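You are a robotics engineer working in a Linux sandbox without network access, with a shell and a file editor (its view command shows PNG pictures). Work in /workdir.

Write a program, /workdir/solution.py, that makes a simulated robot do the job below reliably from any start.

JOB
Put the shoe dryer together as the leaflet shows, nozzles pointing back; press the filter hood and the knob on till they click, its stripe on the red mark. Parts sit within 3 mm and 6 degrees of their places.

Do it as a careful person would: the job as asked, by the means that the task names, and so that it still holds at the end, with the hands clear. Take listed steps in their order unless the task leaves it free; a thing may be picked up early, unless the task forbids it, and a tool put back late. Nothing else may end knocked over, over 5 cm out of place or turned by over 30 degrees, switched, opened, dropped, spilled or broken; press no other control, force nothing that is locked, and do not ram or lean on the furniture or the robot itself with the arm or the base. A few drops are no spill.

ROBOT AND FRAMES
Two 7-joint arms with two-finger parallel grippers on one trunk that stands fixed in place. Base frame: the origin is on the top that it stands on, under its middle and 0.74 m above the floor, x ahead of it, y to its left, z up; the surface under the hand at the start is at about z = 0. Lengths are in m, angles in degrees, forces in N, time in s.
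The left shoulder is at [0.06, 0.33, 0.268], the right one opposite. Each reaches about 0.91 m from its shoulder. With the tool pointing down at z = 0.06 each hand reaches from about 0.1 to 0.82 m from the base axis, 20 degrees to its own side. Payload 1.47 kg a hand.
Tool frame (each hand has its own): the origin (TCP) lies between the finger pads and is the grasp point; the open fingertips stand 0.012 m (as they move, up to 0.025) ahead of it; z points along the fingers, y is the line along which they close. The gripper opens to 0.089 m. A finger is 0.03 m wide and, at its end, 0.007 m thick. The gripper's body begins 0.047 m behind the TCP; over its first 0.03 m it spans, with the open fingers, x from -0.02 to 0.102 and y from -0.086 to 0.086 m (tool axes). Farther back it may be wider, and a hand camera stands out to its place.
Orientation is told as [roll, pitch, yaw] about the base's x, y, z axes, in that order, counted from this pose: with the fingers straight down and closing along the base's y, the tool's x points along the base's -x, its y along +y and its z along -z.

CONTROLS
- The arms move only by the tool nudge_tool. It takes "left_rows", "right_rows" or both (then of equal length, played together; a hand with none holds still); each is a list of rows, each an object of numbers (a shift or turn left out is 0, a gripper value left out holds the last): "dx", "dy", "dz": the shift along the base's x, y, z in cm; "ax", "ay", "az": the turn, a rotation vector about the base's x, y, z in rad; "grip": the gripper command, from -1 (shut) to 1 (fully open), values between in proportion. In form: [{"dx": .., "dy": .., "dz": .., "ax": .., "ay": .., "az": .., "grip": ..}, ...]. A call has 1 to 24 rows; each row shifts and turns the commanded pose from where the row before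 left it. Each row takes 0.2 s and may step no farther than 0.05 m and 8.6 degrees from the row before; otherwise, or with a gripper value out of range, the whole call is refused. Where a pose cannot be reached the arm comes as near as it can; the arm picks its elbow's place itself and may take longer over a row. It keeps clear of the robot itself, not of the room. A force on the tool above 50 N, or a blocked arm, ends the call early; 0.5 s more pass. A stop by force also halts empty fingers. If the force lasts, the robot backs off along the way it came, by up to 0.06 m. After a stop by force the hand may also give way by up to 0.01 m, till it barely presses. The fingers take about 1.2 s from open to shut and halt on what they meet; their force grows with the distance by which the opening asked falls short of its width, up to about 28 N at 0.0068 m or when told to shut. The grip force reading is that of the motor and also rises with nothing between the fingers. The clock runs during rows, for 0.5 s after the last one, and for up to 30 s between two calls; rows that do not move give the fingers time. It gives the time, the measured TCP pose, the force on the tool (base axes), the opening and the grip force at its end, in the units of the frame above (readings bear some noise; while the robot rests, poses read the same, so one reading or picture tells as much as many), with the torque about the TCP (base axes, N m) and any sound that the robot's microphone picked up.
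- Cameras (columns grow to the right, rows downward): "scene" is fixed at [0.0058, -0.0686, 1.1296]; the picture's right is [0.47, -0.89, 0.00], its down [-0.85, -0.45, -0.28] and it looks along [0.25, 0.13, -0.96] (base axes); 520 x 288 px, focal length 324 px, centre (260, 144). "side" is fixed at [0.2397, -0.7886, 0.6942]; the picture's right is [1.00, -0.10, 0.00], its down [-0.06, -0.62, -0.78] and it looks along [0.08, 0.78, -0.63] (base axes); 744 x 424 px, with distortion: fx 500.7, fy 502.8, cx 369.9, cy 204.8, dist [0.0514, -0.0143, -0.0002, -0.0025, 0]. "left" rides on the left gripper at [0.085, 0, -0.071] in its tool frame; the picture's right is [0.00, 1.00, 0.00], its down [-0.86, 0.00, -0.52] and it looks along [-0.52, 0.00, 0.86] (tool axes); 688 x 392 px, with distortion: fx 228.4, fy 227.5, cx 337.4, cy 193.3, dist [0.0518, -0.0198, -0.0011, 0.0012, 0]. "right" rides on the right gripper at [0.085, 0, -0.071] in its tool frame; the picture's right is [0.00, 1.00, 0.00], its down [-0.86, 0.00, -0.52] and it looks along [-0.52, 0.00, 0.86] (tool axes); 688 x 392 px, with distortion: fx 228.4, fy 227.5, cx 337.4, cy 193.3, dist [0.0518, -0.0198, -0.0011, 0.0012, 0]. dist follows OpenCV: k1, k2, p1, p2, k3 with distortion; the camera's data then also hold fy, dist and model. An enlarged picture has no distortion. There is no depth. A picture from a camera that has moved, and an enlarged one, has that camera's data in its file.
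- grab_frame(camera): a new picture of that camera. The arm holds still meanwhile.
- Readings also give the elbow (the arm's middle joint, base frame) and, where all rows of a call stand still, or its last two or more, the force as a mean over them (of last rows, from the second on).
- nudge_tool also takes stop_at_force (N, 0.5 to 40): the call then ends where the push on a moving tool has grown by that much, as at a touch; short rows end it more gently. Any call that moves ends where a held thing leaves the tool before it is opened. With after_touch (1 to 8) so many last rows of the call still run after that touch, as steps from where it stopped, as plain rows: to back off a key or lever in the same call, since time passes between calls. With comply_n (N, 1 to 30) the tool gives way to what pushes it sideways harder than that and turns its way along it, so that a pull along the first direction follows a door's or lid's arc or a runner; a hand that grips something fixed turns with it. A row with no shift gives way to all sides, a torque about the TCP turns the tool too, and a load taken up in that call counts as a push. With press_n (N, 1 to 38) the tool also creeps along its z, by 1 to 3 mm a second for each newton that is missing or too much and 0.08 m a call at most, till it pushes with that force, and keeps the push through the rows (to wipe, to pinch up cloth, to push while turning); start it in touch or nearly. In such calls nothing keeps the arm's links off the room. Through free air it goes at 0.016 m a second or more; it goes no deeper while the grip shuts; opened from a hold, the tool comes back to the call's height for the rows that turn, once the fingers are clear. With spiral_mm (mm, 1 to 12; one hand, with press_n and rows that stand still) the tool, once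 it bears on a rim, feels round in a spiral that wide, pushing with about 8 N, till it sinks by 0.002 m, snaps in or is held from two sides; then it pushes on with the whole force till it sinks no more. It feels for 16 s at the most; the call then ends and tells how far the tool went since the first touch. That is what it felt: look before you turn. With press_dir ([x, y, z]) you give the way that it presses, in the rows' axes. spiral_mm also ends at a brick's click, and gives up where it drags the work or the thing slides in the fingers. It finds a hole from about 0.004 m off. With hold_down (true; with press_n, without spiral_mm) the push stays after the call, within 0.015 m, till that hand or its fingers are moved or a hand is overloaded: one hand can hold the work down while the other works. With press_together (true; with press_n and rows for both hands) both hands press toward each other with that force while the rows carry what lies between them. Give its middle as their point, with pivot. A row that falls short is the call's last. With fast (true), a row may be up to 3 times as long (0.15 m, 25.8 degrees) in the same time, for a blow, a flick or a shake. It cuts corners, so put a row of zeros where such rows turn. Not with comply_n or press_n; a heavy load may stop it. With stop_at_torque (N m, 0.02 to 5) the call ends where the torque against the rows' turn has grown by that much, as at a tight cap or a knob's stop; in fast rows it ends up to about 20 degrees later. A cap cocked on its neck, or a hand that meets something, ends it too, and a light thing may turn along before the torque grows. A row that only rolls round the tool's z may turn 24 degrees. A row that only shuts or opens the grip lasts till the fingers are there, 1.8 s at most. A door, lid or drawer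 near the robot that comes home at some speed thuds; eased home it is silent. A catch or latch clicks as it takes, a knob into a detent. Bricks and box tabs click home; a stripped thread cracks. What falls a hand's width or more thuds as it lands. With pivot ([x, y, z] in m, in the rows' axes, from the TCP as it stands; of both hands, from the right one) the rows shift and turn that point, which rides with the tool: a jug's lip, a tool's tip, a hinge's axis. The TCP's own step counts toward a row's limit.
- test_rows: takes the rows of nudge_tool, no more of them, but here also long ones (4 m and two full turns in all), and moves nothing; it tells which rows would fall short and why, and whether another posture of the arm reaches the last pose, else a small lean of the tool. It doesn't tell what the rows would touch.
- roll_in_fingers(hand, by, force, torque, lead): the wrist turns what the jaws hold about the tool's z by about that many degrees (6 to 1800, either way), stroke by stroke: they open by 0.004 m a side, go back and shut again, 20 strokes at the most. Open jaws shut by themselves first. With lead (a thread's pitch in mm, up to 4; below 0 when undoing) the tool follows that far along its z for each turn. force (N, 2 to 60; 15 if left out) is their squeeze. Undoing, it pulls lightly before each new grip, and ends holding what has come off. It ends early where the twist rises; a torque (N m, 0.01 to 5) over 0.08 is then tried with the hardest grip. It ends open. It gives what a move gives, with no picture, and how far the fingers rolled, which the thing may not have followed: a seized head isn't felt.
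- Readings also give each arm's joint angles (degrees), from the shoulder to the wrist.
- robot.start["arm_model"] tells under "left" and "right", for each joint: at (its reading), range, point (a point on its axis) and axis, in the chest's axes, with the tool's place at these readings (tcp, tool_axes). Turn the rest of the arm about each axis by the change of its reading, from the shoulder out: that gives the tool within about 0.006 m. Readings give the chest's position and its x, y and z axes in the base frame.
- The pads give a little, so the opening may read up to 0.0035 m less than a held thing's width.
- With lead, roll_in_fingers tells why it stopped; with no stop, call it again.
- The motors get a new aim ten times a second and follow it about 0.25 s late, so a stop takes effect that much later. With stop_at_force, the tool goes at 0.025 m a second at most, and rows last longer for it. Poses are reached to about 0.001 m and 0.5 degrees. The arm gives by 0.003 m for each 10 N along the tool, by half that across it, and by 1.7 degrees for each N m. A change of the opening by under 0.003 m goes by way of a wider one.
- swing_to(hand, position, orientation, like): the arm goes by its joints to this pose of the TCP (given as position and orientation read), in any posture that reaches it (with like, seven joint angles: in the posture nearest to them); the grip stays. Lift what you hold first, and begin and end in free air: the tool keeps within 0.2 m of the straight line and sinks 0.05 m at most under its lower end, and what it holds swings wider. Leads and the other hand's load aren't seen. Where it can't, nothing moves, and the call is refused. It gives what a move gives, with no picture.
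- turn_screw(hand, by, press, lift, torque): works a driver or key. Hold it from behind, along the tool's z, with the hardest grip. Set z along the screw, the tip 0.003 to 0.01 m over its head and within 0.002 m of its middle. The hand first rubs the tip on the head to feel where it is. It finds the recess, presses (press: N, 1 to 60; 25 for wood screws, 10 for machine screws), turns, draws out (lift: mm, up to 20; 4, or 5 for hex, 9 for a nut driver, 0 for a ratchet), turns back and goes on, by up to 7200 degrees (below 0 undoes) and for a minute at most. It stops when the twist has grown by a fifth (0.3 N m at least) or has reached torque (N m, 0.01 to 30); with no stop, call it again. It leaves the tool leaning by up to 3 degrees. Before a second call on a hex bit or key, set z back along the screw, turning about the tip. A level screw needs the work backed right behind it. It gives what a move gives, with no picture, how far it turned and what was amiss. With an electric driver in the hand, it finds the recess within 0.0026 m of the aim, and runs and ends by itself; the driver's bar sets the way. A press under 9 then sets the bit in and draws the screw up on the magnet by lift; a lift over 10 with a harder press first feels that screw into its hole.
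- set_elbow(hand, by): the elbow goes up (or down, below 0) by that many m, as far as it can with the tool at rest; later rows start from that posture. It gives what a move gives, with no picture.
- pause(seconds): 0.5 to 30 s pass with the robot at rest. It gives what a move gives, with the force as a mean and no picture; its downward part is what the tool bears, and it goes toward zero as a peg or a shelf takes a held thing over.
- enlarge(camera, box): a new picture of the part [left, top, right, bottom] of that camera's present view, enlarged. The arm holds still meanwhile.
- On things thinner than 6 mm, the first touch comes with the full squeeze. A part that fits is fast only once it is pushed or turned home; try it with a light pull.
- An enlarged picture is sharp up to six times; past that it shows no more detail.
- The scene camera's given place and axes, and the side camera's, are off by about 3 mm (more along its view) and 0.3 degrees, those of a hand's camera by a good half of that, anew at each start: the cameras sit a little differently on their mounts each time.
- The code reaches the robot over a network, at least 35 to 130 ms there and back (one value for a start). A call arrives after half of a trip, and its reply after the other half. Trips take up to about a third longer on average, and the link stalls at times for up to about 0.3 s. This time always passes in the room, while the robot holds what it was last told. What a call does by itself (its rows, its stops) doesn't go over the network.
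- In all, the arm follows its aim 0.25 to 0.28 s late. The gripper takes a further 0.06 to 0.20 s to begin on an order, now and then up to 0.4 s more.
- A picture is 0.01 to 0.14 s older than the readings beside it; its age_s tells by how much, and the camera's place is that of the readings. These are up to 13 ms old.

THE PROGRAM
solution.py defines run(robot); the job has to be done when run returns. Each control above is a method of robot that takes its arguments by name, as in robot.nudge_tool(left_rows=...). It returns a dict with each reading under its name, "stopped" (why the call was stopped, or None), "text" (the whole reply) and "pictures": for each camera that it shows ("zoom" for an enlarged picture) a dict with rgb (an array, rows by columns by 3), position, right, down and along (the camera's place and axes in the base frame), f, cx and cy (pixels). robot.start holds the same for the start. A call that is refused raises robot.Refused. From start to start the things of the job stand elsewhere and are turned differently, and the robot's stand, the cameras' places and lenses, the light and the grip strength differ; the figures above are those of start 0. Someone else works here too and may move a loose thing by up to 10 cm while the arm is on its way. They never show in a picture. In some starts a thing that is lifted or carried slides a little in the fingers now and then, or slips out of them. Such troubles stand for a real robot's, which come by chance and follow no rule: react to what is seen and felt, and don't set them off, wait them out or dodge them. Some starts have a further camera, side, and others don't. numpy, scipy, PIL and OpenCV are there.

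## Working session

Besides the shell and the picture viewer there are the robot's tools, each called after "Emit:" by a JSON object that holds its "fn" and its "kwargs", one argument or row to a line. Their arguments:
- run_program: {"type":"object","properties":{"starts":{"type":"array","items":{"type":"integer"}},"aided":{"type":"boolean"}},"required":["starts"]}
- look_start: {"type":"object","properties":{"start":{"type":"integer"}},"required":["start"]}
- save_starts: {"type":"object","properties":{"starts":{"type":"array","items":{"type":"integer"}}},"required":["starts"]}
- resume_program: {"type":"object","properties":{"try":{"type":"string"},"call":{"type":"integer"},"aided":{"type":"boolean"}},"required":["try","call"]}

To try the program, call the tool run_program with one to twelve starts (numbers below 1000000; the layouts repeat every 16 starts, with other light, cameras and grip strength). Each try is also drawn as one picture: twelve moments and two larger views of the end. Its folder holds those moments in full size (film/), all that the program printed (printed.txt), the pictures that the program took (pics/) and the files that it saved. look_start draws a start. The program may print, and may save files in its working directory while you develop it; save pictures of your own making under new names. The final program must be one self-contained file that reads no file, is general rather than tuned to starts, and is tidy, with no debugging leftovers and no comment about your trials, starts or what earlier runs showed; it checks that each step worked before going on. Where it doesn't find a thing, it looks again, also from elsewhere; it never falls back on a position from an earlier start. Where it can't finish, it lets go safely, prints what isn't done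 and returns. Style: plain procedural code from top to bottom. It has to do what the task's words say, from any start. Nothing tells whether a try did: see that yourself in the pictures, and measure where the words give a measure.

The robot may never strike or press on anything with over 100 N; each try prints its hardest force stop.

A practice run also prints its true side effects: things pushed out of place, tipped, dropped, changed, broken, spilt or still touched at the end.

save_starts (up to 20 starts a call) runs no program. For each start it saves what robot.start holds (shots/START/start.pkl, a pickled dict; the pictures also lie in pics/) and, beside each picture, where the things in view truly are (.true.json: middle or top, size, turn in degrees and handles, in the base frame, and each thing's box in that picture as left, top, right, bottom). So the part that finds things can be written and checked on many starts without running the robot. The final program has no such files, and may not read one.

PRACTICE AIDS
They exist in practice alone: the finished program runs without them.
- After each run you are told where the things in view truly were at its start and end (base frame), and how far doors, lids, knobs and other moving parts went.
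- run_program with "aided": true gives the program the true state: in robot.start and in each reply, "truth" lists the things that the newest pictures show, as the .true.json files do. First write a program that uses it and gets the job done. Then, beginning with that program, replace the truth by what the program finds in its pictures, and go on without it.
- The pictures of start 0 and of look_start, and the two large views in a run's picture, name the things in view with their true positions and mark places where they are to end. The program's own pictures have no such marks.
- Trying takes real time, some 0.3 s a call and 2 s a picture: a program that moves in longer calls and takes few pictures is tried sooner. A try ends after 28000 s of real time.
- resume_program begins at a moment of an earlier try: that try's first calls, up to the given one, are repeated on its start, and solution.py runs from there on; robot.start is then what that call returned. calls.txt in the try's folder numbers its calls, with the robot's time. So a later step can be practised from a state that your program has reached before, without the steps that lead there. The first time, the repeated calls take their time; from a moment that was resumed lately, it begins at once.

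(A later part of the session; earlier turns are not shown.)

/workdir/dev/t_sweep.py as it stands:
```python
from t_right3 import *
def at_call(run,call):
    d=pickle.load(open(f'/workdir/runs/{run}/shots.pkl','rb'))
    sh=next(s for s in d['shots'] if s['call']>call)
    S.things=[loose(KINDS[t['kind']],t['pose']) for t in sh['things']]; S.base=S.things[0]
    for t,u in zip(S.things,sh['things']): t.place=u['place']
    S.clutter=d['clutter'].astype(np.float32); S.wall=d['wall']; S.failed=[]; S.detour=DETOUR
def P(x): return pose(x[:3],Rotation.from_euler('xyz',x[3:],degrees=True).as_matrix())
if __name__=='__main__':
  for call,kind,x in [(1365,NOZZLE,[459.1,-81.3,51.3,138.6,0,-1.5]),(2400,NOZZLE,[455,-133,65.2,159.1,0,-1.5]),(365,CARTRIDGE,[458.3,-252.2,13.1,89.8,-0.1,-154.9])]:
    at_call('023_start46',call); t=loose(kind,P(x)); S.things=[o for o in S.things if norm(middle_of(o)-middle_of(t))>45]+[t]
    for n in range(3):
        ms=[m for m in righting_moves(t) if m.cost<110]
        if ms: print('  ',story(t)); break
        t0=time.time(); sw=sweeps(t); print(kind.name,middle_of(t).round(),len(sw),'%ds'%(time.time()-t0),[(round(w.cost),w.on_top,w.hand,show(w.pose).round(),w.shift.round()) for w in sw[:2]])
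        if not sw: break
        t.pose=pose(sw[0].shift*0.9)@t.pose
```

```bash
cd /workdir; cat src/f_job.py
```

```text
# ---------------------------------------------------------------- the survey

PARTS = [(NOZZLE, 4), (LONG_TUBE, 2), (SHORT_TUBE, 2), (HOOD, 1), (FILTER, 1), (CARTRIDGE, 1), (KNOB, 1)]
LEANING = list(product((25, 47, 68, 112, 133, 155), (0, 90)))


def wide_shots(views):
    """Pictures from camera places (x, y, z, yaw, pitch) that are given for the left hand and mirrored for the right."""
    shots = []
    for hand in SIDE if views else ():
        set_opening(hand, FULL_OPENING)
        for x, y, z, yaw, pitch in views:
            R = pointing_down(yaw * SIDE[hand], pitch)
            if travel(hand, pose((x, y * SIDE[hand], z) - R @ S.mount[hand][:3, 3], R)):
                shots.append(sort_colours(take_shot(hand), True))
        park(hand)
    return shots


def close_shots(spot, radius):
    """A wide and an enlarged picture of a spot from each of three sides."""
    maps, points = ground(S.things, (20, 30, 50)), hand_points(FULL_OPENING, FULL_OPENING)
    near = spot + box_points((np.full(3, -20), np.full(3, 20)), 25)
    wide, enlarged = [], []
    for side in (180, 60, 300):
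        views = []
        for hand, yaw, pitch, distance in product(SIDE, (-40, 0, 40), (-12, 5, 20), (260, 340, 420)):
            view = SimpleNamespace(hand=hand, tool=viewpoint(hand, spot, distance, side + yaw, pitch))
            blocked = np.any([hidden(thing.kind.pieces, thing.pose, view, near, 0) for thing in S.things + fixtures()], 0)
            views.append((crowding(moved(view.tool, points), maps) + strain(hand, view.tool, maps) + 15 * blocked.mean()
                          + distance / 40 + abs(yaw) / 30 + pitch / 15, view))
        cost, view = min(views, key=lambda item: item[0])
        log('  view', view.hand, cost)  #dev
        if cost < 30:
            park(other_hand(view.hand))
            set_opening(view.hand, FULL_OPENING)
            if travel(view.hand, view.tool):
                wide.append(sort_colours(take_shot(view.hand), False))
                enlarged.append(take_shot(view.hand, spot + radius * np.r_[np.eye(3), -np.eye(3)]))
    return wide, enlarged


def middle_of(thing):
    return moved(thing.pose, thing.kind.middle)


def best_shots(shots, kind, T):
    return sorted(shots, key=lambda shot: -seen_edges(shot, kind, T, S.things).count / norm(eye(shot)[:3, 3] - T[:3, 3]) ** 2)[:4]


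def open_cells(things):
    """The cells of a 4 mm map that lie on the table and aren't taken by these things."""
    return (ground(things, (2,))[0][::2, ::2] == 0) & (map_places(4)[..., 0] > NEAR_EDGE)


def search(shots, kind, count, poses, riders=()):
    """Add up to so many things of a kind that stand near these poses. riders are parts that are set into it."""
    found = []
    for T in poses:
        best = best_shots(shots, kind, T)
        T = fit_standing(best, kind, T, S.things, 12)
        others = S.things + [loose(rider.kind, T @ rider.place) for rider in riders]
        found.append((likeness(best, kind, T, others)[0], loose(kind, T)))
    taken = []  #dev
    for score, thing in sorted(found, key=lambda item: -item[0]):
        if all(norm(middle_of(thing) - middle_of(other)) > 25 for other in S.things):
            taken.append(round(float(score), 2))  #dev
            if count and score > (0.22 if kind is BASE else 0.38):
                S.things.append(thing)
                count -= 1
                taken.append(dev_error(thing))  #dev
    log('search', kind.name, taken[:11])  #dev


def fallen_poses(wide, sharp, kind, count, floors, ways=None):
    """Poses in which a part may lie, any way up, with their scores. floors are heights, each with its map cells."""
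    found = []
    for (tip, spin), (floor, cells) in product(ways or kind.rests, floors):
        if spin < kind.symmetry and cells.any():
            for T in guesses(wide, kind, raised(resting(kind, tip, spin), floor), count, cells):
                middle, shots = pose(moved(T, kind.middle)), best_shots(sharp, kind, T)
                for at in (T, middle @ level(0, 0, 0, 180) @ inv(middle) @ T):
                    at = fit(shots, kind, at, S.things, (12, 6), (30, 30, 3, 2, 2, 30), middle)
                    at = fit(shots, kind, at, S.things, (10, 5, 3), LYING, middle)
                    if not within_base(kind, at):
                        found.append((likeness(shots, kind, at, S.things)[0] - 0.04 * (tip == 180), at))
    return sorted(found, key=lambda item: -item[0])


def within_base(kind, T):
    return (BASE.pieces[0].planes @ np.r_[moved(inv(S.base.pose) @ T, kind.middle), 1]).max() < 0


def inspect(kind, T):
    """Look from close by at where a part may be. If it is there, any way up, add it and tell so."""
    DEV.tag = 'inspect ' + kind.name  #dev
    spot, floor = moved(T, kind.middle), moved(T, kind.corners)[:, 2].min()
    wide, sharp = close_shots(spot, norm(np.ptp(kind.corners, axis=0)) / 2 + 25)
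    if not wide:
        return False
    near = norm(map_places(4) - spot[:2], axis=2) < 60
    T = fit(sharp, kind, T, S.things, (10, 5, 3), LYING, pose(spot))
    poses = fallen_poses(wide, sharp, kind, 2, [(0, near)] + [(floor, near)] * int(floor > 10))
    poses.append((0 if within_base(kind, T) else likeness(sharp, kind, T, S.things)[0] - 0.04, T))
    if max(score for score, _ in poses) < 0.6:  # it may lean on something
        poses += fallen_poses(wide, sharp, kind, 1, [(0, near)], LEANING)
    score, T = max(poses, key=lambda item: item[0])
    log('inspect', kind.name, spot, len(wide), score, [(round(float(s), 2), int(np.degrees(np.arccos(T[2, 2].clip(-1, 1))))) for s, T in poses[:5]])  #dev
    if score < 0.5 - 0.03 * len(wide):
        return False
    thing = loose(kind, fit(sharp, kind, T, S.things, (3, 2, 1.5), LYING))
    (x, y, z), yaw = thing.pose[:3, 3], np.degrees(np.arctan2(thing.pose[1, 0], thing.pose[0, 0]))
    if thing.pose[2, 2] > 0.98 and z < 5:
        thing.pose = fit_standing(sharp, kind, level(x, y, 0, yaw), S.things, 6)
    for place in [place for other, places in STEPS if other is kind and kind not in CLICKING for place in places]:
        if in_place(kind, thing.pose, S.base.pose @ place):
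            thing.place = place
    S.things.append(thing)
    S.clutter = np.minimum(S.clutter, clutter_map(S.shots + wide, S.things))
    log('  found', show(thing.pose), dev_error(thing))  #dev
    return True


def in_place(kind, T, goal, gap=2.5):
    shift = (T - goal)[:3, 3]
    yaw = np.degrees(np.arctan2(*(inv(goal) @ T)[1::-1, 0]))
    twisted = kind is not CARTRIDGE and abs((yaw + kind.symmetry / 2) % kind.symmetry - kind.symmetry / 2) > 5
    return norm(shift[:2]) < 3.5 and -2.5 < shift[2] < gap and T[2, 2] > 0.996 and not twisted


def seek(kind, count, hints, done):
    """Inspect the likeliest spots on the table and on the base, but for those done, until so many parts have turned up."""
    deck, cells = height_map([S.base])[::2, ::2] > 0, open_cells(but(S.base))
    floors, limit = [(0, cells & ~deck), (DECK + 10, cells & deck)], len(done) + 4
    poses = fallen_poses(S.shots, S.shots, kind, count + 4, floors)
    if changed := changes(S.shots, S.first_shots, but(S.base)):
        poses += [(1.5 * score, T) for score, T in fallen_poses(changed, S.shots, kind, count + 1, floors)]
    for T in hints + [T for score, T in sorted(poses, key=lambda item: -item[0]) if score > 0.2]:
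        spot = moved(T, kind.middle)
        if count and len(done) < limit and all(norm(spot - other) > 45 for other in done):
            done.append(spot)
            count -= inspect(kind, T)


def has_fallen(thing):
    return thing.place is None and (thing.pose[2, 2] < 0.999 or thing.pose[2, 3] > 1)


def missing():
    counts = [(kind, count - sum(thing.kind is kind for thing in S.things)) for kind, count in PARTS]
    return [(kind, count) for kind, count in counts if count]


def survey():
    """Find the base, the loose parts and the room that other things take.

    At first all parts stand upright. Later, one that has left its spot may lie any way up and is inspected.
    """
    DEV.tag = 'survey'  #dev
    shots = wide_shots([(330, 440, 550, 180, 28), (280, 450, 540, 90, 20), (360, 150, 550, 180, 28), (150, 80, 500, 240, 25)])
    need(shots, "the hands can't get over the table")
    S.wall = far_edge(shots)
    shots += wide_shots([(S.wall - 170, 380, 500, 180, 10), (S.wall - 170, 80, 500, 180, 10)])
    known, S.things = S.things, []
    placed = [thing for thing in known if thing.place is not None]
    search(shots, BASE, 1, [thing.pose for thing in known[:1]] + guesses(shots, BASE, np.eye(4), 3, open_cells([])), placed)
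    if not S.things:
        S.things = known
        raise Trouble("the base is not to be seen")
    S.base = S.things[0]
    S.things += placed
    move_base(S.base.pose)
    for thing in sorted(placed, key=top_of, reverse=True):  # a falling part may have knocked another one off
        score, count = likeness(best_shots(shots, thing.kind, thing.pose), thing.kind, thing.pose, but(thing))
        log('  placed', thing.kind.name, score, count)  #dev
        if not thing.clicked and count > 150 and score < 0.3:
            S.things, thing.place = but(thing), None
    lower_views = [(220, 560, 430, 120, 10), (430, 480, 430, 220, 10), (S.wall - 220, 230, 450, 140, 0), (260, 170, 430, 150, 10)]
    inspected = {}
    for views in ([], lower_views):
        if views and not missing():
            break
        if views: log('MISSING', [(k.name, c) for k, c in missing()])  #dev
        S.shots = shots = shots + wide_shots(views)
        for kind, count in missing():
            poses = [thing.pose for thing in known if thing.kind is kind and thing.place is None and not has_fallen(thing)]
            search(shots, kind, count, poses if known else guesses(shots, kind, np.eye(4), count + 10, open_cells(S.things)))
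        S.clutter = clutter_map(shots, S.things)
        for kind, count in missing() if known or views else []:
            hints = [thing.pose for thing in known if thing.kind is kind and has_fallen(thing)]
            seek(kind, count, hints, inspected.setdefault(kind.name, []))
    log('wall', S.wall, 'found', len(S.things))  #dev
    S.first_shots = S.first_shots or shots


def move_base(T):
    S.base.pose = T
    for thing in S.things:
        if thing.place is not None:
            thing.pose = T @ thing.place


def calibrate(hand):
    """Look at the base from several sides to learn where it is and how this hand's camera sits."""
    DEV.tag = 'calibrate'  #dev
    shots = [shot for shot in S.shots if shot.hand == hand]
    for yaw, pitch, distance in ((180, 25, 360), (100, 0, 320), (260, 0, 320), (180, -10, 300)):
        T = viewpoint(hand, middle_of(S.base), distance, yaw, pitch)
        if strain(hand, T, ground(S.things)) < 6 and travel(hand, T):
            shots.append(take_shot(hand, surroundings(S.base.pose, BASE, 5)))
    park(hand)
    move_base(fit(shots, BASE, S.base.pose, but(S.base), (8, 4, 2.5, 1.5, 1.5), calibrate=True))
    log('calibrated', hand, len(shots), show(inv(DEV.mount[hand]) @ S.mount[hand]).tolist(), dev_error(S.base), [round(float(likeness([s], BASE, S.base.pose, but(S.base))[0]), 2) for s in shots])  #dev


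# ---------------------------------------------------------------- handling one part

def top_of(thing):
    return moved(thing.pose, thing.kind.corners)[:, 2].max()


def go_to(hand, T):
    arrived = travel(hand, T)
    if load := load_of(hand):
        still_held(load)
    if not arrived and norm(apart(tool(hand), T)[0][:2]) > 20:  # the arm found no way from where it was
        park(hand)
        arrived = travel(hand, T)
    if not arrived:
        S.failed.append((hand, T))
        raise Trouble(f"the {hand} hand didn't get to where it should")


def still_held(thing):
    thing.pose = tool(thing.hand) @ thing.held
    if opening(thing.hand) < 8:
        S.things = but(thing)
        raise Trouble(f"the {thing.kind.name} slipped from the fingers")


def pick(move):
    """Look at a part from close by and take it. Tells whether it lay as planned; if not, it's left there."""
    thing, hand, grasp, kind = move.thing, move.hand, move.grasp, move.thing.kind
    DEV.tag = 'pick ' + kind.name  #dev
    maps, planned, back = ground(but(thing)), thing.pose @ grasp.pose, level(0, 0, -grasp.run_up)
    wide = min(grasp.width + WIDE_SLACK, FULL_OPENING)
    roomy = crowding(moved(planned, hand_points(grasp.width + 5, wide)), maps) < crowding(moved(planned, grasp.points), maps) + 2
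    above = max(top_of(thing) + 45 - (planned @ back)[2, 3], 20)
    set_opening(hand, wide if roomy else grasp.width + SLACK)
    go_to(hand, raised(planned @ back, above))
    shots = [take_shot(hand, surroundings(thing.pose, kind, 25))]
    if has_fallen(thing):
        seen = fit(shots, kind, thing.pose, but(thing), (4, 2, 1.5), (1, 1, 0, 0, 0, 1))
    else:
        seen = fit_standing(shots, kind, thing.pose, but(thing), 8)
    log('look', show(seen @ inv(thing.pose))[5], (seen - thing.pose)[:2, 3], *likeness(shots, kind, seen, but(thing)), 'roomy', roomy, dev_error(thing, seen))  #dev
    if likeness(shots, kind, seen, but(thing))[0] < 0.3:
        S.failed.append((hand, planned))
        raise Trouble(f"the {kind.name} is not where it was seen")
    thing.pose, T = seen, seen @ grasp.pose
    if norm(apart(planned, T)[0]) > 12 or norm(apart(planned, T)[1]) > 20:
        return False
    way = [T @ back] * (grasp.run_up > 0) + [T @ level(0, 0, -8) if grasp.run_up else raised(T, 8), T]
    if not (glide(hand, raised(T @ back, above - 15)) and all(glide(hand, at, touch=6) for at in way)
            and norm(apart(tool(hand), T)[0]) < 3):
        log('blocked', *apart(T, tool(hand)))  #dev
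        S.failed.append((hand, T))
        glide(hand, T @ back)
        raise Trouble(f"the way to the {kind.name} is blocked")
    set_opening(hand, 0)
    shots = [take_shot(hand, surroundings(thing.pose, kind, 10))]
    thing.pose = fit(shots, kind, thing.pose, but(thing), (3, 1.5, 1), (1, 1, 0, 0, 0, 1))
    log('closed', opening(hand), S.readings[hand + '_grip_force'], show(inv(seen) @ thing.pose), likeness(shots, kind, thing.pose, but(thing))[0], dev_error(thing))  #dev
    thing.hand, thing.grasp, thing.held = hand, grasp, inv(tool(hand)) @ thing.pose
    if abs(opening(hand) - grasp.width) > 5:
        let_go(thing)
        S.things = but(thing)
        S.failed.append((hand, T))
        raise Trouble(f"the fingers missed the {kind.name}")
    glide(hand, raised(tool(hand), 25))
    still_held(thing)
    return True


def between_pads(hand):
    """A frame in the middle of the grip whose y is the closing direction and whose z points down."""
    T = tool(hand)
    across = unit(np.cross(T[:3, 1], (0, 0, -1)))
    return pose(moved(T, (0, 0, 12)), np.c_[across, T[:3, 1], np.cross(across, T[:3, 1])])


def measure_held(thing):
    """See how a part sits in the fingers: it may have slid or tipped between the pads."""
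    hand, kind = thing.hand, thing.kind
    still_held(thing)
< truncated lines 296-327 >
...(thing):
    hand, thing.hand = thing.hand, None
    set_opening(hand, min(max(opening(hand), thing.grasp.width) + SLACK, FULL_OPENING))
    log('  open', S.readings[hand + '_contact_force'])  #dev
    if thing.grasp.run_up:
        glide(hand, tool(hand) @ level(0, 0, -thing.grasp.run_up), 10)
    need(rise(hand, top_of(thing) + 50), "the hand can't get clear")


def set_down(thing, to):
    """Put a held part on the table. One that had fallen is inspected again, as it may settle or topple."""
    DEV.tag = 'set down ' + thing.kind.name  #dev
    go_to(thing.hand, raised(to @ inv(thing.held), 40))
    measure_held(thing)
    lower(thing, to, 0)
    let_go(thing)
    thing.pose = to
    if thing.grasp.run_up:
        S.things = but(thing)
        need(inspect(thing.kind, to), f"the {thing.kind.name} didn't stay where it was put")


def find_base(hand, around):
    shots = [take_shot(hand), take_shot(hand, around)]
    seen = fit(shots, BASE, S.base.pose, but(S.base), (5, 2.5, 1.5, 1))
    log('base', show(inv(S.base.pose) @ seen)[[0, 1, 5]], *likeness(shots, BASE, seen, but(S.base)), dev_error(S.base, seen))  #dev
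    score, count = likeness(shots, BASE, seen, but(S.base))
    if count > 150:
        parts = [likeness(shots, thing.kind, thing.pose, but(thing))[0] for thing in S.things if thing.place is not None]
        need(score > 0.2 or max(parts, default=0) > 0.5, "the base is not where it was")
    if count > 150 and score > 0.2:
        move_base(seen)
    return shots


def seat_for(thing, place, shots):
    """Where a part has to go. A nozzle follows its tube, which has some play in its socket."""
    goal = S.base.pose @ place
    if thing.kind is NOZZLE:
        tube = min(but(thing, S.base), key=lambda other: norm((other.pose[:3, 3] - goal[:3, 3])[:2]))
        seen = fit(shots, tube.kind, tube.pose, but(tube), (4, 2, 1.5, 1), (1.5, 1.5, 0, 0, 0, 3))
        log('tube', show(inv(tube.pose) @ seen)[[0, 1, 5]], *likeness(shots, tube.kind, seen, but(tube)))  #dev
        goal = seen @ inv(tube.pose) @ goal
    return goal


def insert(thing, place):
    """Carry a held part to its place on the base, set it in and let go."""
    hand, kind = thing.hand, thing.kind
    DEV.tag = 'insert ' + kind.name  #dev
    go_to(hand, raised(S.base.pose @ place @ inv(thing.held), kind.entry + 35))
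    for attempt in range(4):
        measure_held(thing)
        goal = seat_for(thing, place, find_base(hand, surroundings(S.base.pose @ place, kind, 25)))
        S.clicked = False
        if dev_noclick(thing, place, goal): return  #dev
        gap = lower(thing, goal, kind.entry)
        if gap > 2.5 and kind.entry + 3 > gap and not S.clicked:
            glide(hand, raised(goal @ inv(thing.held), -6), 1, touch=12)
            gap = gap_above(thing, goal)
            log('  pushed', *dev_state(hand, goal @ inv(thing.held)))  #dev
        if attempt and abs(gap - kind.entry) < 4:
            command("nudge_tool", **{hand + "_rows": [{"dz": 0}] * 8}, press_n=10, press_dir=[0, 0, -1], spiral_mm=4)
            log('  spiral', *dev_state(hand, goal @ inv(thing.held)))  #dev
        if kind in CLICKING and not S.clicked and gap < 6:
            glide(hand, raised(goal @ inv(thing.held), -4), 1, touch=10)
            log('  clicked', S.clicked, *dev_state(hand, goal @ inv(thing.held)))  #dev
        measure_held(thing)
        log('  seat', *apart(goal, thing.pose), S.clicked)  #dev
        if S.clicked or in_place(kind, thing.pose, goal, kind.entry / 2):  # that far in, it settles when let go
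            thing.place, thing.pose = place, goal
            let_go(thing)
            thing.clicked = S.clicked
            return
        need(glide(hand, raised(tool(hand), kind.entry + 25 - gap_above(thing, goal))), f"the {kind.name} is stuck")
    S.failed.append((hand, goal @ inv(thing.held)))
    raise Trouble(f"the {kind.name} doesn't go into its place")


def press_home(thing):
    """Press on a part's top with shut fingers until it clicks. Gives the hand that did so."""
    DEV.tag = 'press ' + thing.kind.name  #dev
    maps, options = ground(but(thing)), pokes(np.r_[middle_of(thing)[:2], top_of(thing)], (0,))
    costs = np.array([effort(hand, POKE, T, maps) for hand, T in options])
    for hand, T in (options[index] for index in costs.argsort() if costs[index] < 60):
        park(other_hand(hand))
        if in_reach(hand, T):
            break
    else:
        raise Trouble(f"there is no way to the top of the {thing.kind.name}")
    set_opening(hand, 0)
    go_to(hand, raised(T, 30))
    S.clicked = False
    for force in (20, 36):
        if not S.clicked and glide(hand, raised(T, 10), touch=6):
            glide(hand, raised(T, -16), 1.5, touch=force)
            log('  top press', force, S.clicked, *dev_state(hand, T))  #dev
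    rise(hand, T[2, 3] + 40)
    thing.clicked = S.clicked
    set_opening(hand, FULL_OPENING)
    return hand


def push_free(thing):
    """Move a part that the fingers can't get around toward open ground, and inspect it there."""
    DEV.tag = 'push ' + thing.kind.name  #dev
    for sweep in sweeps(thing):
        hand, T, end = sweep.hand, sweep.pose, pose(sweep.shift) @ sweep.pose
        park(other_hand(hand))
        if in_reach(hand, T) and in_reach(hand, end):
            break
    else:
        raise Trouble(f"there is no way to the {thing.kind.name}")
    log('  sweep', sweep.cost, sweep.on_top, hand, sweep.shift, show(T))  #dev
    set_opening(hand, 0)
    go_to(hand, raised(T, top_of(thing) + 50 - T[2, 3]))
    S.failed.append((hand, T))  # should the part stay, another way is tried next
    if sweep.on_top:
        if glide(hand, raised(T, 10), touch=5) and not glide(hand, raised(T, -10), 2, touch=3):
            command("nudge_tool", **{hand + "_rows": rows_between(T, end, 9)}, press_n=4, press_dir=[0, 0, -1])
    elif glide(hand, T, touch=5):
        glide(hand, end, 5, touch=6)
        glide(hand, pose(-5 * unit(sweep.shift)) @ tool(hand))
    gone = 0.9 * apart(T, tool(hand))[0] * (1, 1, 0)
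    rise(hand, top_of(thing) + 50)
    S.things = but(thing)
    need(inspect(thing.kind, pose(gone) @ thing.pose), f"the {thing.kind.name} didn't follow the fingers")


def check(thing, shots):
    """Make sure by eye that a part sits in its place."""
    DEV.tag = 'check ' + thing.kind.name  #dev
    seen = fit(shots, thing.kind, thing.pose, but(thing), (5, 2.5, 1.5, 1), (3, 3, 1.5, 1.5, 1.5, 6))
    score = likeness(shots, thing.kind, seen, but(thing))[0]
    log('check', show(inv(thing.pose) @ seen), score, thing.kind.name, likeness(shots, thing.kind, seen, but(thing))[1], dev_error(thing))  #dev
    if not thing.clicked and (score < 0.2 or not in_place(thing.kind, seen, thing.pose)):
        thing.place = None
        raise Trouble(f"the {thing.kind.name} doesn't sit in its place")


# ---------------------------------------------------------------- the job

CLICKING = (HOOD, KNOB)
INNER, OUTER = SOCKETS[1:3], SOCKETS[::3]
STEPS = [(FILTER, [level(*TRAY, DECK)]), (HOOD, [level(*TRAY, DECK)]), (CARTRIDGE, [level(*WELL, DECK)]),
         (KNOB, [level(*DIAL, DECK)]), (LONG_TUBE, [level(*at, DECK) for at in INNER]),
         (SHORT_TUBE, [level(*at, DECK) for at in OUTER]),
         (NOZZLE, [level(*at, DECK + SHORT_TUBE.ledge) for at in OUTER]),
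         (NOZZLE, [level(*at, DECK + LONG_TUBE.ledge) for at in INNER])]


def open_steps():
    """The leaflet's steps that are still to do, each with its empty places."""
    steps = [(kind, [place for place in places if not any(
        thing.kind is kind and thing.place is not None and norm(apart(thing.place, place)[0]) < 1 for thing in S.things)])
        for kind, places in STEPS]
    return [(kind, places) for kind, places in steps if places]


def awkwardness(kind, T):
    """How hard it would be to take a part from this pose once the dryer has grown up to that kind of part."""
    last = max(index for index, (other, _) in enumerate(STEPS) if other is kind)
    maps = ground([S.base] + [loose(other, S.base.pose @ place) for other, places in STEPS[:last + 1] for place in places])
    return min(effort(hand, grasp, T, maps) for grasp in grasps(kind) for hand in SIDE)


def first_in_reach(options):
    """The first of these moves that the robot says it can make."""
    verdicts = {}
    for move in options:
        ends = {(move.hand, id(move.grasp), id(at)): at @ move.grasp.pose for at in (move.thing.pose, move.to)}
        for key, T in ends.items():
            if key not in verdicts and all(verdicts.get(other, True) for other in ends):
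                park(other_hand(move.hand))
                verdicts[key] = in_reach(move.hand, T)
                if not verdicts[key]: log('  out of reach', move.hand, move.cost, move.grasp.lean, T[:3, 3])  #dev
        if all(verdicts.get(key) for key in ends):
            return move
    return None


def cheapest(options, limit=np.inf):
    return first_in_reach(sorted((move for move in options if move.cost < limit), key=lambda move: move.cost))


def choose_move(kind):
    """The next move toward setting in a kind of part, or None. The most awkward part with an easy way goes first."""
    things = [thing for thing in but(S.base) if thing.place is None]
    ranks = sorted(((awkwardness(thing.kind, thing.pose), thing) for thing in things), key=lambda item: -item[0])
    for thing in [thing for rank, thing in ranks if rank > 25]:  # the growing dryer would hem it in
        log('  hemmed in', thing.kind.name, thing.pose[:2, 3])  #dev
        aside = (move for move in moves(thing, free_spots(thing)) if awkwardness(thing.kind, move.to) < 15)
        if move := thing.kind is kind and cheapest(moves(thing), 30) or first_in_reach(aside):
            return move
    things = [thing for _, thing in ranks if thing.kind is kind]
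    options = [move for thing in things for move in moves(thing)]
    if move := first_in_reach([move for move in options if move.cost < 14]):
        return move
    for thing in things:
        options += moves(thing, free_spots(thing)) + clearing_moves(thing, moves)
    return cheapest(options)


def carry_out(move):
    thing = move.thing
    log('====', thing.kind.name, move.hand, 'cost', move.cost, 'lean', move.grasp.lean, 'width', move.grasp.width, 'final', move.final, thing.pose[:2, 3], '' if move.final else show(move.to))  #dev
    if not pick(move):
        return
    if not move.final:
        return set_down(thing, move.to)
    dev_slip(thing)  #dev
    insert(thing, inv(S.base.pose) @ move.to)
    hand = press_home(thing) if thing.kind in CLICKING and not thing.clicked else move.hand
    check(thing, find_base(hand, surroundings(thing.pose, thing.kind, 25))[1:])


def stand_up(thing):
    """Bring a part that has fallen or is hemmed in a step nearer to standing on a free spot."""
    if dev_push(thing): return  #dev
    options = righting_moves(thing)
    if move := cheapest(options, 40) or cheapest(options + clearing_moves(thing, righting_moves), 85 + S.detour):
        S.detour = DETOUR if move.to[2, 2] > 0.99 else S.detour + 10
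        carry_out(move)
    else:
        log('NO WAY to right', thing.kind.name, show(thing.pose))  #dev
        push_free(thing)


def advance(kind):
    """Bring a part of this kind a step nearer to its place."""
    thing = next((thing for thing in S.things if thing.kind is kind and thing.place is None), None)
    need(thing, f"no loose {kind.name} is to be seen")
    if move := choose_move(kind):
        carry_out(move)
    else:
        stand_up(thing)


def clear_hands():
    """Put what the hands hold on a free spot, and take them out of the way."""
    for hand in SIDE:
        if thing := load_of(hand):
            still_held(thing)
            park(other_hand(hand))
            grasp = SimpleNamespace(pose=inv(thing.held), points=thing.grasp.points, cost=0)
            maps = ground(but(thing))
            spots = [level(*spot, 0, yaw) @ resting(thing.kind, *rest) for spot in free_spots(thing)
                     for yaw in range(0, 360, 30) for rest in thing.kind.rests]
            set_down(thing, min(spots, key=lambda at: effort(hand, grasp, at, maps) + 30 * (at[2, 2] < 0.99)))
    for hand in SIDE:
        rise(hand, 300)
        park(hand)


def free_hands():
    """Clear the hands. Where they find no way to a free spot, let what they hold straight down until it bears."""
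    if not any(works(clear_hands) for _ in range(3)):
        for thing in filter(None, map(load_of, SIDE)):
            glide(thing.hand, raised(tool(thing.hand), -tool(thing.hand)[2, 3]), touch=5)
            thing.pose = tool(thing.hand) @ thing.held
            let_go(thing)
        clear_hands()


def assemble():
    """Take a fresh look at the table, do the steps that are left, and look the whole dryer over."""
    free_hands()
    survey()
    while S.uncalibrated:
        calibrate(S.uncalibrated.pop(0))
    for _ in range(30):
        if fallen := next(filter(has_fallen, S.things), None):
            stand_up(fallen)
        elif open_steps():
            advance(open_steps()[0][0])
    need(not open_steps(), "the parts don't get to their places")
    DEV.tag = 'last look'  #dev
    shots = close_shots(moved(S.base.pose, (0, 20, 130)), 190)[1]
    move_base(fit(shots, BASE, S.base.pose, but(S.base), (5, 2.5, 1.5, 1)))
    for thing in but(S.base):
        if likeness(shots, thing.kind, thing.pose, but(thing))[1] > 150:
            check(thing, shots)


def works(action):
    """Tell whether an action runs through. Whatever stops it, the hands must still be cleared afterwards."""
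    try:
        action()
    except Exception as trouble:
        print("Trouble:", trouble)
        log('TROUBLE', trouble)  #dev
        return False
    return True


def run(robot):
    S.robot, S.readings = robot, robot.start
    S.mount = {hand: inv(tool(hand)) @ camera_pose(robot.start["pictures"][hand]) for hand in SIDE}
    DEV.mount = dict(S.mount)  #dev
    S.things, S.failed, S.tint, S.clicked, S.uncalibrated = [], [], {}, False, list(SIDE)
    S.detour, S.first_shots = DETOUR, []
    S.wall, S.clutter = 560, np.full(map_shape(2), TALLEST, np.float32)
    for hand in SIDE:
        rise(hand, TRAVEL_HEIGHT)
    for hand in list(SIDE) + ["left"]:
        if norm(apart(tool(hand), parking(hand))[0]) > 10:
            swing(hand, parking(hand), postures(hand, parking(hand))[0][0])
    dev_preload()  #dev
    setbacks = []  # how many parts sat in their places at each setback
    while not works(assemble):
        setbacks.append(sum(thing.place is not None for thing in S.things))
        if setbacks.count(setbacks[-1]) > 6:
            break
    works(free_hands)
    for kind, places in open_steps():
        print(f"Not done: {len(places)} x {kind.name}")
    for thing in S.things:
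        if thing.kind in CLICKING and thing.place is not None and not thing.clicked:
            print(f"Not done: the {thing.kind.name} is in its place, but it was not heard to click")
```

```bash
cd /workdir; cat src/e_plan.py; ls runs | tail -3; ls runs/037_start82 | head
```

```text
# ---------------------------------------------------------------- planning

SLACK, WIDE_SLACK = 8, 16  # how much wider than a part the fingers open
RUN_UP = 40  # how far the hand goes along its fingers to reach a fallen part
DETOUR = 25  # the cost of laying a fallen part down again; it grows each time
POKE = SimpleNamespace(pose=np.eye(4), points=hand_points(0, 0), cost=0)


def loose(kind, T):
    return SimpleNamespace(kind=kind, pose=T, place=None, hand=None, clicked=False)


def but(*left_out):
    return [thing for thing in S.things if not any(thing is other for other in left_out)]


def ground(things, margins=(2, 6, 14)):
    """Height maps of these things, the wall and the robot's stand, widened by each margin, and one for the forearm."""
    heights, stand = height_map(things), height_map(fixtures())
    heights[:, int(S.wall - MAP_CORNER[0]) // 2:] = 2000
    return [widened(np.maximum(heights, stand), margin) for margin in margins] + [np.maximum(widened(heights, 60), S.clutter)]


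def depths_in(heights, points):
    """How deep each of these points lies under a height map."""
    column, row = ((points[:, :2] - MAP_CORNER) / 2).round().astype(int).clip(0, MAP_SIZE // 2 - 1).T
    return heights[row, column] - points[:, 2]


def clear_of(boxes, margin, kind, T):
    """Whether these boxes of the hand keep clear of a part, with the tool at pose T in the part's frame."""
    body = moved(inv(T), kind.points)
    return not any(((body > np.subtract(low, margin)) & (body < np.add(high, margin))).all(1).any() for low, high in boxes)


def grasps(kind):
    """The ways to hold a standing part: the tool's pose in the part's frame, the width, and how poor the hold is."""
    found = []
    for closing, width, y, tips, cost in kind.grips:
        points = hand_points(width + 5, min(width + SLACK, FULL_OPENING))
        for yaw, lean in product((closing, closing + 180), (0, -10, 10, -20, 20, -30, 30, -45, 45)):
            R = pointing_down(yaw, lean)
            height = tips + 10 * np.cos(np.radians(lean)) + 15 * abs(np.sin(np.radians(lean)))
            T = pose((0, y, height) + (10 - tips_ahead(width)) * R[:, 2], R)
            if clear_of(HAND_BOXES, 3, kind, T):
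                blind = kind is NOZZLE and R[1, 0] > 0
                found.append(SimpleNamespace(pose=T, width=width, points=points, run_up=0, cost=cost + 1.5 * blind))
                found[-1].lean = lean  #dev
    return found


def roll_of(thing):
    """How far a round part on its side has rolled from where its first waist is level."""
    lying = thing.kind in (CARTRIDGE, KNOB) and abs(thing.pose[2, 2]) < 0.95
    return np.degrees(np.arctan2(thing.pose[2, 1], thing.pose[2, 0])) if lying else 0


def fallen_grasps(thing):
    """The ways to hold a fallen part, from all around its most level waists. The hand comes along its fingers."""
    kind, found = thing.kind, []
    waists = np.add(kind.waists, (roll_of(thing), 0, 0, 0))
    slopes = abs((thing.pose[:3, :3] @ pointing_down(waists[:, 0]))[:, 2, 1])
    for closing, width, y, z in waists[slopes < slopes.min() + 0.2]:
        points = hand_points(width, min(width + SLACK, FULL_OPENING))
        points = np.r_[points + (0, 0, 2), points - (0, 0, RUN_UP)]
        ways = product((closing, closing + 180), range(-180, 180, 15), (0, 4, 8, 11, 15), (0, -4, 4, -8, 8))
        for yaw, lean, short, aside in ways:
            R = pointing_down(yaw, lean)
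            T = pose((0, y, z) + R @ (aside, 0, 10 - short - tips_ahead(width)), R)
            if (thing.pose @ T)[2, 2] > -0.4:
                continue
            body = moved(inv(T), kind.points)
            bite = tips_ahead(width) - body[(abs(body[:, 0]) < 12) & (abs(body[:, 1]) > width / 2 - 1), 2].min(initial=99)
            descent = (pose(up * thing.pose[2, :3]) @ T @ level(0, 0, -RUN_UP) for up in (0, 15, 30, 45))
            if (bite > 6 and clear_of(HAND_BOXES, 3, kind, T) and clear_of(finger_boxes(width + 4, width + SLACK), 0, kind, T)
                    and all(clear_of(finger_boxes(width + SLACK, width + WIDE_SLACK), 2, kind, at) for at in descent)):
                cost = (short / 7) ** 2 + abs(aside) / 4 + max(0, 12 - bite) ** 2 / 4
                found.append(SimpleNamespace(pose=T, width=width, points=points, run_up=RUN_UP, cost=cost))
                found[-1].lean = (int(yaw), lean, short, aside, int(bite))  #dev
    return found


def crowding(points, maps):
    """The cost of how near these points of the hand come to other things."""
    touching, close, near = (depths_in(heights, points).max() > 0 for heights in maps[:3])
    unsure = depths_in(S.clutter, points)
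    return np.inf if touching else 4 * close + near + unsure.max().clip(0, 30) + min(100 * (unsure > 0).mean(), 20)


def strain(hand, T, maps):
    """The cost of how hard a pose is for the arm, and of going straight up from there."""
    total = 0
    for at in (T, raised(T, 120)):
        q, cost = postures(hand, at)
        if not len(q):
            return np.inf
        elbow, wrist, _ = arm_at(hand, q[0])
        forearm = np.linspace(wrist, (wrist + elbow) / 2, 4) - (0, 0, 60)
        own, other = (norm((moved(at, (0, 0, -0.6 * WRIST[2])) - shoulder(hand) * (1, side, 1))[:2]) for side in (1, -1))
        total += cost[0] + (max(0, 215 - own) / 18) ** 2 + (max(0, 290 - other) / 25) ** 2
        total += max(0, depths_in(maps[-1], forearm).max())
    failures = sum(arm == hand and norm(apart(at, T)[0]) < 150 and norm(apart(at, T)[1]) < 8 for arm, at in S.failed)
    return total / 2 + max(0, -T[1, 3] * SIDE[hand] - 100) / 60 + 12 * failures


def effort(hand, grasp, at, maps):
    """The cost of holding a part by this grasp while the part is at this pose."""
    T = at @ grasp.pose
    tilt = np.degrees(np.arccos(np.clip(-T[2, 2], -1, 1)))
    if tilt > 66 or abs(T[2, 1]) > 0.6:
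        return np.inf
    cost = grasp.cost / 2 + tilt / 20 + (tilt / 35) ** 2 + 20 * T[2, 1] ** 2 + crowding(moved(T, grasp.points), maps)
    return cost + strain(hand, T, maps) if np.isfinite(cost) else cost


def room_around(thing):
    """A 2 mm map of the distance to the nearest thing other than this one."""
    taken = np.maximum(ground(but(thing), (0,))[0], widened(S.clutter, 20)) > 0
    return 2 * cv2.distanceTransform(np.uint8(~taken), cv2.DIST_L2, 5)


def free_spots(thing, shunned=None):
    """A roomy spot on the table for each hand, and one for both, well away from the robot and a shunned thing."""
    places, room = map_places(2), room_around(thing)
    for spot in [*map(shoulder, SIDE), np.zeros(3)] + ([middle_of(shunned)] if shunned else []):
        room = np.minimum(room, norm(places - spot[:2], axis=2) - 150)
    scores = [np.minimum(room, 130) - (norm(places - (380, y), axis=2) / 50) ** 2 for y in (-280, 0, 280)]
    return [places.reshape(-1, 2)[score.argmax()] for score in scores]


def best_moves(thing, holds, targets, totals, final):
    """The cheapest moves by a table of costs, with a row for each target and a column for each hold."""
    return [SimpleNamespace(thing=thing, hand=holds[j][0], grasp=holds[j][1], to=targets[i], final=final, cost=totals[i, j])
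            for i, j in zip(*np.unravel_index(totals.argsort(None)[:40], totals.shape)) if totals[i, j] < 75]


def moves(thing, spots=()):
    """The moves that take a standing part to its place, or else to one of these spots, where it can be held anew."""
    maps, kind = ground(but(thing)), thing.kind
    holds = [(hand, grasp) for grasp in grasps(kind) for hand in SIDE]
    places = next(places for other, places in open_steps() if other is kind)
    goals = [S.base.pose @ place @ level(0, 0, 0, yaw) for place in places for yaw in range(0, 360, max(kind.symmetry, 90))]
    start, *ends = np.array([[effort(*hold, at, maps) for hold in holds] for at in [thing.pose] + goals])
    if not spots:
        return best_moves(thing, holds, goals, start + ends, True)
    stops = [level(*spot, 0, yaw) for spot in spots for yaw in range(0, 360, 45)]
    costs = np.array([[effort(*hold, at, maps) for hold in holds] for at in stops])
    return best_moves(thing, holds, stops, start + costs + (costs + np.min(ends, 0)).min(1, keepdims=True) + 8, False)


def rests_of(thing):
    """The ways to set a part down, the most upright first, each as its tip and its pose over the origin."""
    return [(abs(tip), resting(thing.kind, tip, spin - roll_of(thing)))
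            for tip, spin in sorted(thing.kind.rests, key=lambda rest: abs(rest[0]))]


def can_rest(grasp, rest):
    """Whether a part that is held like this can be set down like that."""
    T = rest @ grasp.pose
    return T[2, 2] < -0.4 and abs(T[2, 1]) < 0.1 and moved(T, grasp.points)[:, 2].min() > 0


def onward_efforts(lying, tip, stops, maps):
    """The cost of taking a part that lies like this from each stop, by a grasp that can turn it further upright."""
    better = [rest for less, rest in rests_of(lying) if less < tip]
    ways = [grasp for grasp in fallen_grasps(lying) if can_rest(grasp, lying.pose) and any(can_rest(grasp, at) for at in better)]
    ways = sorted(ways, key=lambda grasp: grasp.cost + 10 * (lying.pose @ grasp.pose)[2, 2])[:10]
    return np.array([[min((effort(hand, grasp, at, maps) for grasp in ways for hand in SIDE), default=np.inf)] for at in stops])


def righting_moves(thing):
    """The moves that set a fallen part down on a free spot, upright or so that a further move can right it."""
    maps, spots = ground(but(thing)), free_spots(thing)
    holds = [(hand, grasp) for grasp in fallen_grasps(thing) for hand in SIDE]
    start = np.array([effort(*hold, thing.pose, maps) for hold in holds])
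    found = []
    for tip, rest in rests_of(thing):
        turning = [j for j in start.argsort() if start[j] < 40 and can_rest(holds[j][1], rest)][:24]
        if not turning or min((move.cost for move in found), default=np.inf) < 25 + S.detour * tip / 90:
            continue
        stops = [level(*spot, 0, yaw) @ rest for spot in spots for yaw in range(0, 360, 30)]
        costs = np.array([[start[j] + effort(*holds[j], at, maps) for j in turning] for at in stops])
        no_gain = rest[2, 2] < min(thing.pose[2, 2] + 0.1, 0.99)
        if tip:
            costs += onward_efforts(loose(thing.kind, rest), tip, stops, maps).clip(max=np.inf if no_gain else DETOUR)
        for move in best_moves(thing, [holds[j] for j in turning], stops, costs, False):
            move.cost += S.detour * (tip / 90 + no_gain) + norm((move.to - thing.pose)[:2, 3]) / 100
            found.append(move)
    return found


def clearing_moves(thing, ways):
    """The moves that set aside a standing part which hems this one in. ways gives the moves that take this one."""
    found, everything = [], S.things
    for other in but(thing, S.base):
        if other.place is None and not has_fallen(other) and norm(middle_of(other) - middle_of(thing)) < 200:
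            S.things = but(other)
            then = min((move.cost for move in ways(thing)), default=np.inf)
            S.things = everything
            for move in moves(other, free_spots(other, thing)) if then < 45 else ():
                move.cost += then
                found.append(move)
    return found


def pokes(tip, leans, heel=0):
    """The ways to bring the shut fingertips to a point, each as a hand and its pose. heel is how far off their middle."""
    found = []
    for yaw, lean, spin in product(range(0, 360, 30), leans, (0, 90)):
        if not spin or lean and not heel:
            T = pose(tip + (0, 0, (15 - heel) * abs(np.sin(np.radians(lean)))), pointing_down(yaw, lean))
            found += [(hand, T @ level(heel * np.sign(lean), 0, -tips_ahead(0), spin)) for hand in SIDE]
    return found


def sweeps(thing):
    """The ways to move a part toward open ground with shut fingers: pushed from behind, or drawn along by its top."""
    maps, with_it, room = ground(but(thing)), ground(S.things), room_around(thing)
    body, middle, found = moved(thing.pose, thing.kind.points[::5]), middle_of(thing), []
    lengths, blocked = np.arange(0, 220, 20), np.maximum(maps[0], S.clutter)
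    top = body[body[:, 2] > body[:, 2].max() - 2]
    for R in turn("z", np.arange(0, 360, 15)):
        way = R[:, 0]
        rubbing = np.maximum.accumulate([(depths_in(blocked, body + far * way) > 0).mean() for far in lengths])
        gaps = np.array([depths_in(room, (body + far * way) * (1, 1, 0)).min() for far in lengths])
        ends = [(1.5 * max(0, 70 - gap) + far / 20, far) for far, gap, rubs in zip(lengths, gaps, rubbing)
                if gap > gaps[0] + 10 and rubs < rubbing[0] + 0.03]
        back = np.r_[middle[:2], body[:, 2].min() + 7] + way * ((body - middle) @ way).min()
        touches = [(back + R @ (-behind, aside, 0), behind - 12, behind / 10 + abs(aside) / 3, False)
                   for behind, aside in product((22, 44), (0, -16, 16))]
        touches.append((top.mean(0), 0, 90 * (thing.kind in (NOZZLE, CARTRIDGE, KNOB)), True))  # rounded tops give no hold
        for (cost, far), (tip, lead, poorness, on_top) in product(sorted(ends)[:4:3], touches):
            shift = (far + lead) * way
            for hand, T in pokes(tip, (0, -15, 15, -35, 35), 13 * on_top):
                worst = effort(hand, POKE, T, maps if on_top else with_it)
                for share in (0.25, 0.5, 0.75, 1):
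                    worst = max(worst, effort(hand, POKE, pose(share * shift) @ T, maps)) if worst < 30 else worst
                if worst < 30:
                    found.append(SimpleNamespace(hand=hand, pose=T, shift=shift, on_top=on_top, cost=cost + poorness + worst))
    return sorted(found, key=lambda sweep: sweep.cost)


def route(hand, T, lowest):
    """The height and the stops of a way to a pose, no higher than it takes to keep the hand and its load clear."""
    ends, load, here = postures(hand, T)[0], load_of(hand), tool(hand)
    points = np.r_[hand_points(opening(hand), opening(hand))[::3], box_points(((-55, -55, -330), (55, 55, -250)), 30)]
    if load:
        points = np.r_[points, moved(load.held, load.kind.points[::5])]
    heights = np.maximum(ground(but(load), (24,))[0], S.clutter).clip(0 if load else 140) + (42 if load else 30)
    routes = []
    for height in range(int(lowest), max(int(lowest), TRAVEL_HEIGHT) + 40, 25) if len(ends) else ():
        first, last = (raised(end, max(0, height - end[2, 3])) for end in (here, T))
        q_first, q_last = nearest_posture(hand, first, joints(hand)), nearest_posture(hand, last, ends[0])
        if q_first is None or q_last is None:
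            continue
        halfway = pose((first[:3, 3] + last[:3, 3]) / 2 - (50, 0, 0), arm_at(hand, (q_first + q_last) / 2)[2][:3, :3])
        q_half = nearest_posture(hand, halfway, (q_first + q_last) / 2)
        for stops in ([(last, q_last)], [(halfway, q_half), (last, q_last)])[:1 if q_half is None else 2]:
            path = [q_first] + [q for _, q in stops]
            way = [arm_at(hand, q)[2] for a, b in zip(path, path[1:])
                   for q in np.linspace(a, b, int(abs(b - a).max() / 4) + 3)[1:-1]]
            depths = [depths_in(heights, moved(at, points)).max() for at in way]
            sag = max(0, min(first[2, 3], last[2, 3]) - 45 - min(at[2, 3] for at in way))  # swing_to refuses more
            routes.append((np.clip(depths, 0, 100).sum() + 3 * sag + height / 50 + 2 * len(stops), height, stops))
        if routes[-1][0] < height / 50 + 4.1:
            break
    for cost, height, stops in sorted(routes, key=lambda way: way[0])[:1]: log('  travel', hand, 'h', height, 'stops', len(stops), 'hit %.0f' % (cost - height / 50 - 2 * len(stops)), stops[-1][1].round())  #dev
    return min(routes, key=lambda way: way[0], default=(0, 0, []))[1:]


def travel(hand, T):
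    """Go up, over and down to a pose; where the arm finds no way, try a higher one. Tells whether it got there."""
    lowest = min(tool(hand)[2, 3], T[2, 3])
    for go in (swing, swing, swing, creep):
        height, stops = route(hand, T, lowest)
        if stops and rise(hand, height) and all(go(hand, at, q) for at, q in stops):
            arrived = stops[-1][0][2, 3] < T[2, 3] + 1 or glide(hand, T, touch=8)
            return arrived and norm(apart(tool(hand), T)[0]) < 8
        lowest = min(max(height, lowest) + 120, TRAVEL_HEIGHT)
    return False


def load_of(hand):
    return next((thing for thing in S.things if thing.hand == hand), None)


def park(hand):
    if norm(apart(tool(hand), parking(hand))[0]) > 10 and not travel(hand, parking(hand)):
        rise(hand, TRAVEL_HEIGHT)
        swing(hand, parking(hand))


def other_hand(hand):
    return "left" if hand == "right" else "right"


037_start89
037_start91
037_start94
calls.txt
film
film.png
log.txt
pics
printed.txt
shots.pkl
solution.py
```

```bash
cd /workdir; grep -n "" runs/037_start82/printed.txt | wc -l; cat dev/lg.sh; dev/lg.sh 037_start82 1540 1660 | grep -v "travel\|swing" | cut -c1-220 | head -60; cat dev/t_push.py | head -40
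```

```text
13
#!/bin/bash
# lg.sh run from to
awk -v a=$2 -v b=$3 '{c=substr($1,2)+0; if (c>=a && c<=b) print}' /workdir/runs/$1/log.txt | tr -s ' ' | cut -c1-${4:-170}
[1543 3165s] look -2.03 [0.8 0.7] 0.96 461 roomy True E(0 0 -1|0)
[1548 3174s] closed 39.9 26.9 [-1.1 -0.1 0. 0. 0. 0.2] 0.84 E(0 0 -1|0)
[1556 3199s] TROUBLE the nozzle slipped from the fingers
[1607 3278s] search base [0.43, 'E(0 1 2|0)', 0.16, 0.15]
[1607 3278s] placed nozzle 0.82 1672
[1607 3278s] placed long tube 0.75 922
[1607 3278s] placed long tube 0.7 1003
[1607 3278s] placed short tube 0.54 124
[1607 3278s] placed short tube 0.87 835
[1607 3278s] placed cartridge 0.73 214
[1607 3278s] placed filter hood 0.75 1820
[1607 3278s] placed filter 0.0 0
[1607 3278s] placed knob 0.79 233
[1607 3278s] search nozzle [0.67, 'E(1 1 -1|1)', 0.61, 'E(-1 0 -1|0)']
[1607 3278s] view right 13.23
[1612 3314s] view right 14.86
[1619 3324s] view right 12.72
[1626 3338s] inspect nozzle [ 389.8 -269. 21.1] 3 0.95 [(0.95, 0), (0.87, 89), (0.41, 92), (0.34, 96), (0.33, 129)]
[1626 3338s] found [ 409.7 -300.6 0. 0. 0. 54.9] E(1 -1 -1|0)
[1626 3338s] wall 744 found 13
[1631 3351s] ==== nozzle left cost 0.03 lean 0 width 40 final True [398.4 335.2] 
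[1636 3361s] look -1.11 [-0.5 -0.3] 0.92 461 roomy True E(1 0 -1|0)
[1641 3370s] closed 40.0 28.0 [ 0.7 -0.1 0. 0. 0. 0.1] 0.75 E(0 0 -1|0)
[1647 3379s] held 0.6 0.55 0.5 40.0 E(0 0 -1|0)
[1649 3379s] base [ 0.4 -0.5 0.2] 0.58 1422 E(0 0 2|0)
[1649 3379s] tube [-0.5 -1.1 -0. ] 0.85 322
[1653 3390s] nudge_tool stopped in row 8 (left hand): touch
[1653 3390s] lowered off [ 0.9 -0.5 0.1] F [-0.4, 0.2, 0.4] [0.03, -0.03, 0.01] 40.0
[1654 3390s] held 0.57 0.5 0.47 40.0 E(1 0 -1|1)
[1654 3390s] seat [ 0.7 -0.4 0.1] [0.2 0.2 0.2] False
[1655 3394s] open [0.4, 0.0, -0.2]
[1658 3396s] base [ 0. 0.2 -0. ] 0.59 1354 E(0 0 2|0)
[1658 3396s] check [ 1.2 2.5 -1. 0.2 -0.3 -0. ] 0.89 nozzle 429 E(-1 1 -1|0)
[1658 3396s] NO WAY to right nozzle [ 408.2 -299.5 -0. 0. 0. 55.5]
[1658 3396s] TROUBLE there is no way to the nozzle
from t_sweep import *
def scene(run,call,kind,T):
    d=load(run,globals()); S.detour=DETOUR
    sv=[s for s in d['shots'] if s.tag=='survey' and s.call<call][-12:]
    shots=[sort_colours(s,True) for s in sv]
    t=loose(kind,T); th=next(s for s in d['shots'] if s.call>call).things
    S.things=[o for o in th if norm(middle_of(o)-middle_of(t))>45]+[t]; S.base=S.things[0]
    S.clutter=clutter_map(shots,S.things); return t
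if __name__=='__main__':
  for run,call,kind,T in [('026_start47',500,LONG_TUBE,level(671.6,-106.3,0,92)@resting(LONG_TUBE,90,90)),('023_start46',1365,NOZZLE,P([459.1,-81.3,51.3,138.6,0,-1.5])),('023_start46',365,CARTRIDGE,P([458.3,-252.2,13.1,89.8,-0.1,-154.9])),('023_start48',810,LONG_TUBE,P([424.3,-56.2,23.4,89.7,-21.9,-44.9]))][int(sys.argv[1])::2]:
    t=scene(run,call,kind,T)
    im=np.dstack([S.clutter.clip(0,255),(height_map(S.things+fixtures())>0)*(80+height_map(S.things).clip(0,175)),0*S.clutter]).astype(np.uint8)
    cv2.imwrite(f'/tmp/m{call}.png',np.rot90(im)[:, ::-1][100:420,250:700].copy())
    for n in range(3):
        ms=[m for m in righting_moves(t) if m.cost<110]
        if ms: print('  ',story(t)); break
        t0=time.time(); sw=sweeps(t); print(kind.name,middle_of(t).round(),len(sw),'%ds'%(time.time()-t0),[(round(w.cost),w.on_top,w.hand,show(w.pose).round(),w.shift.round()) for w in [next((w for w in sw if w.on_top==k),None) for k in (0,1)] if w])
        if not sw: break
        t.pose=pose(sw[0].shift*0.9)@t.pose
```

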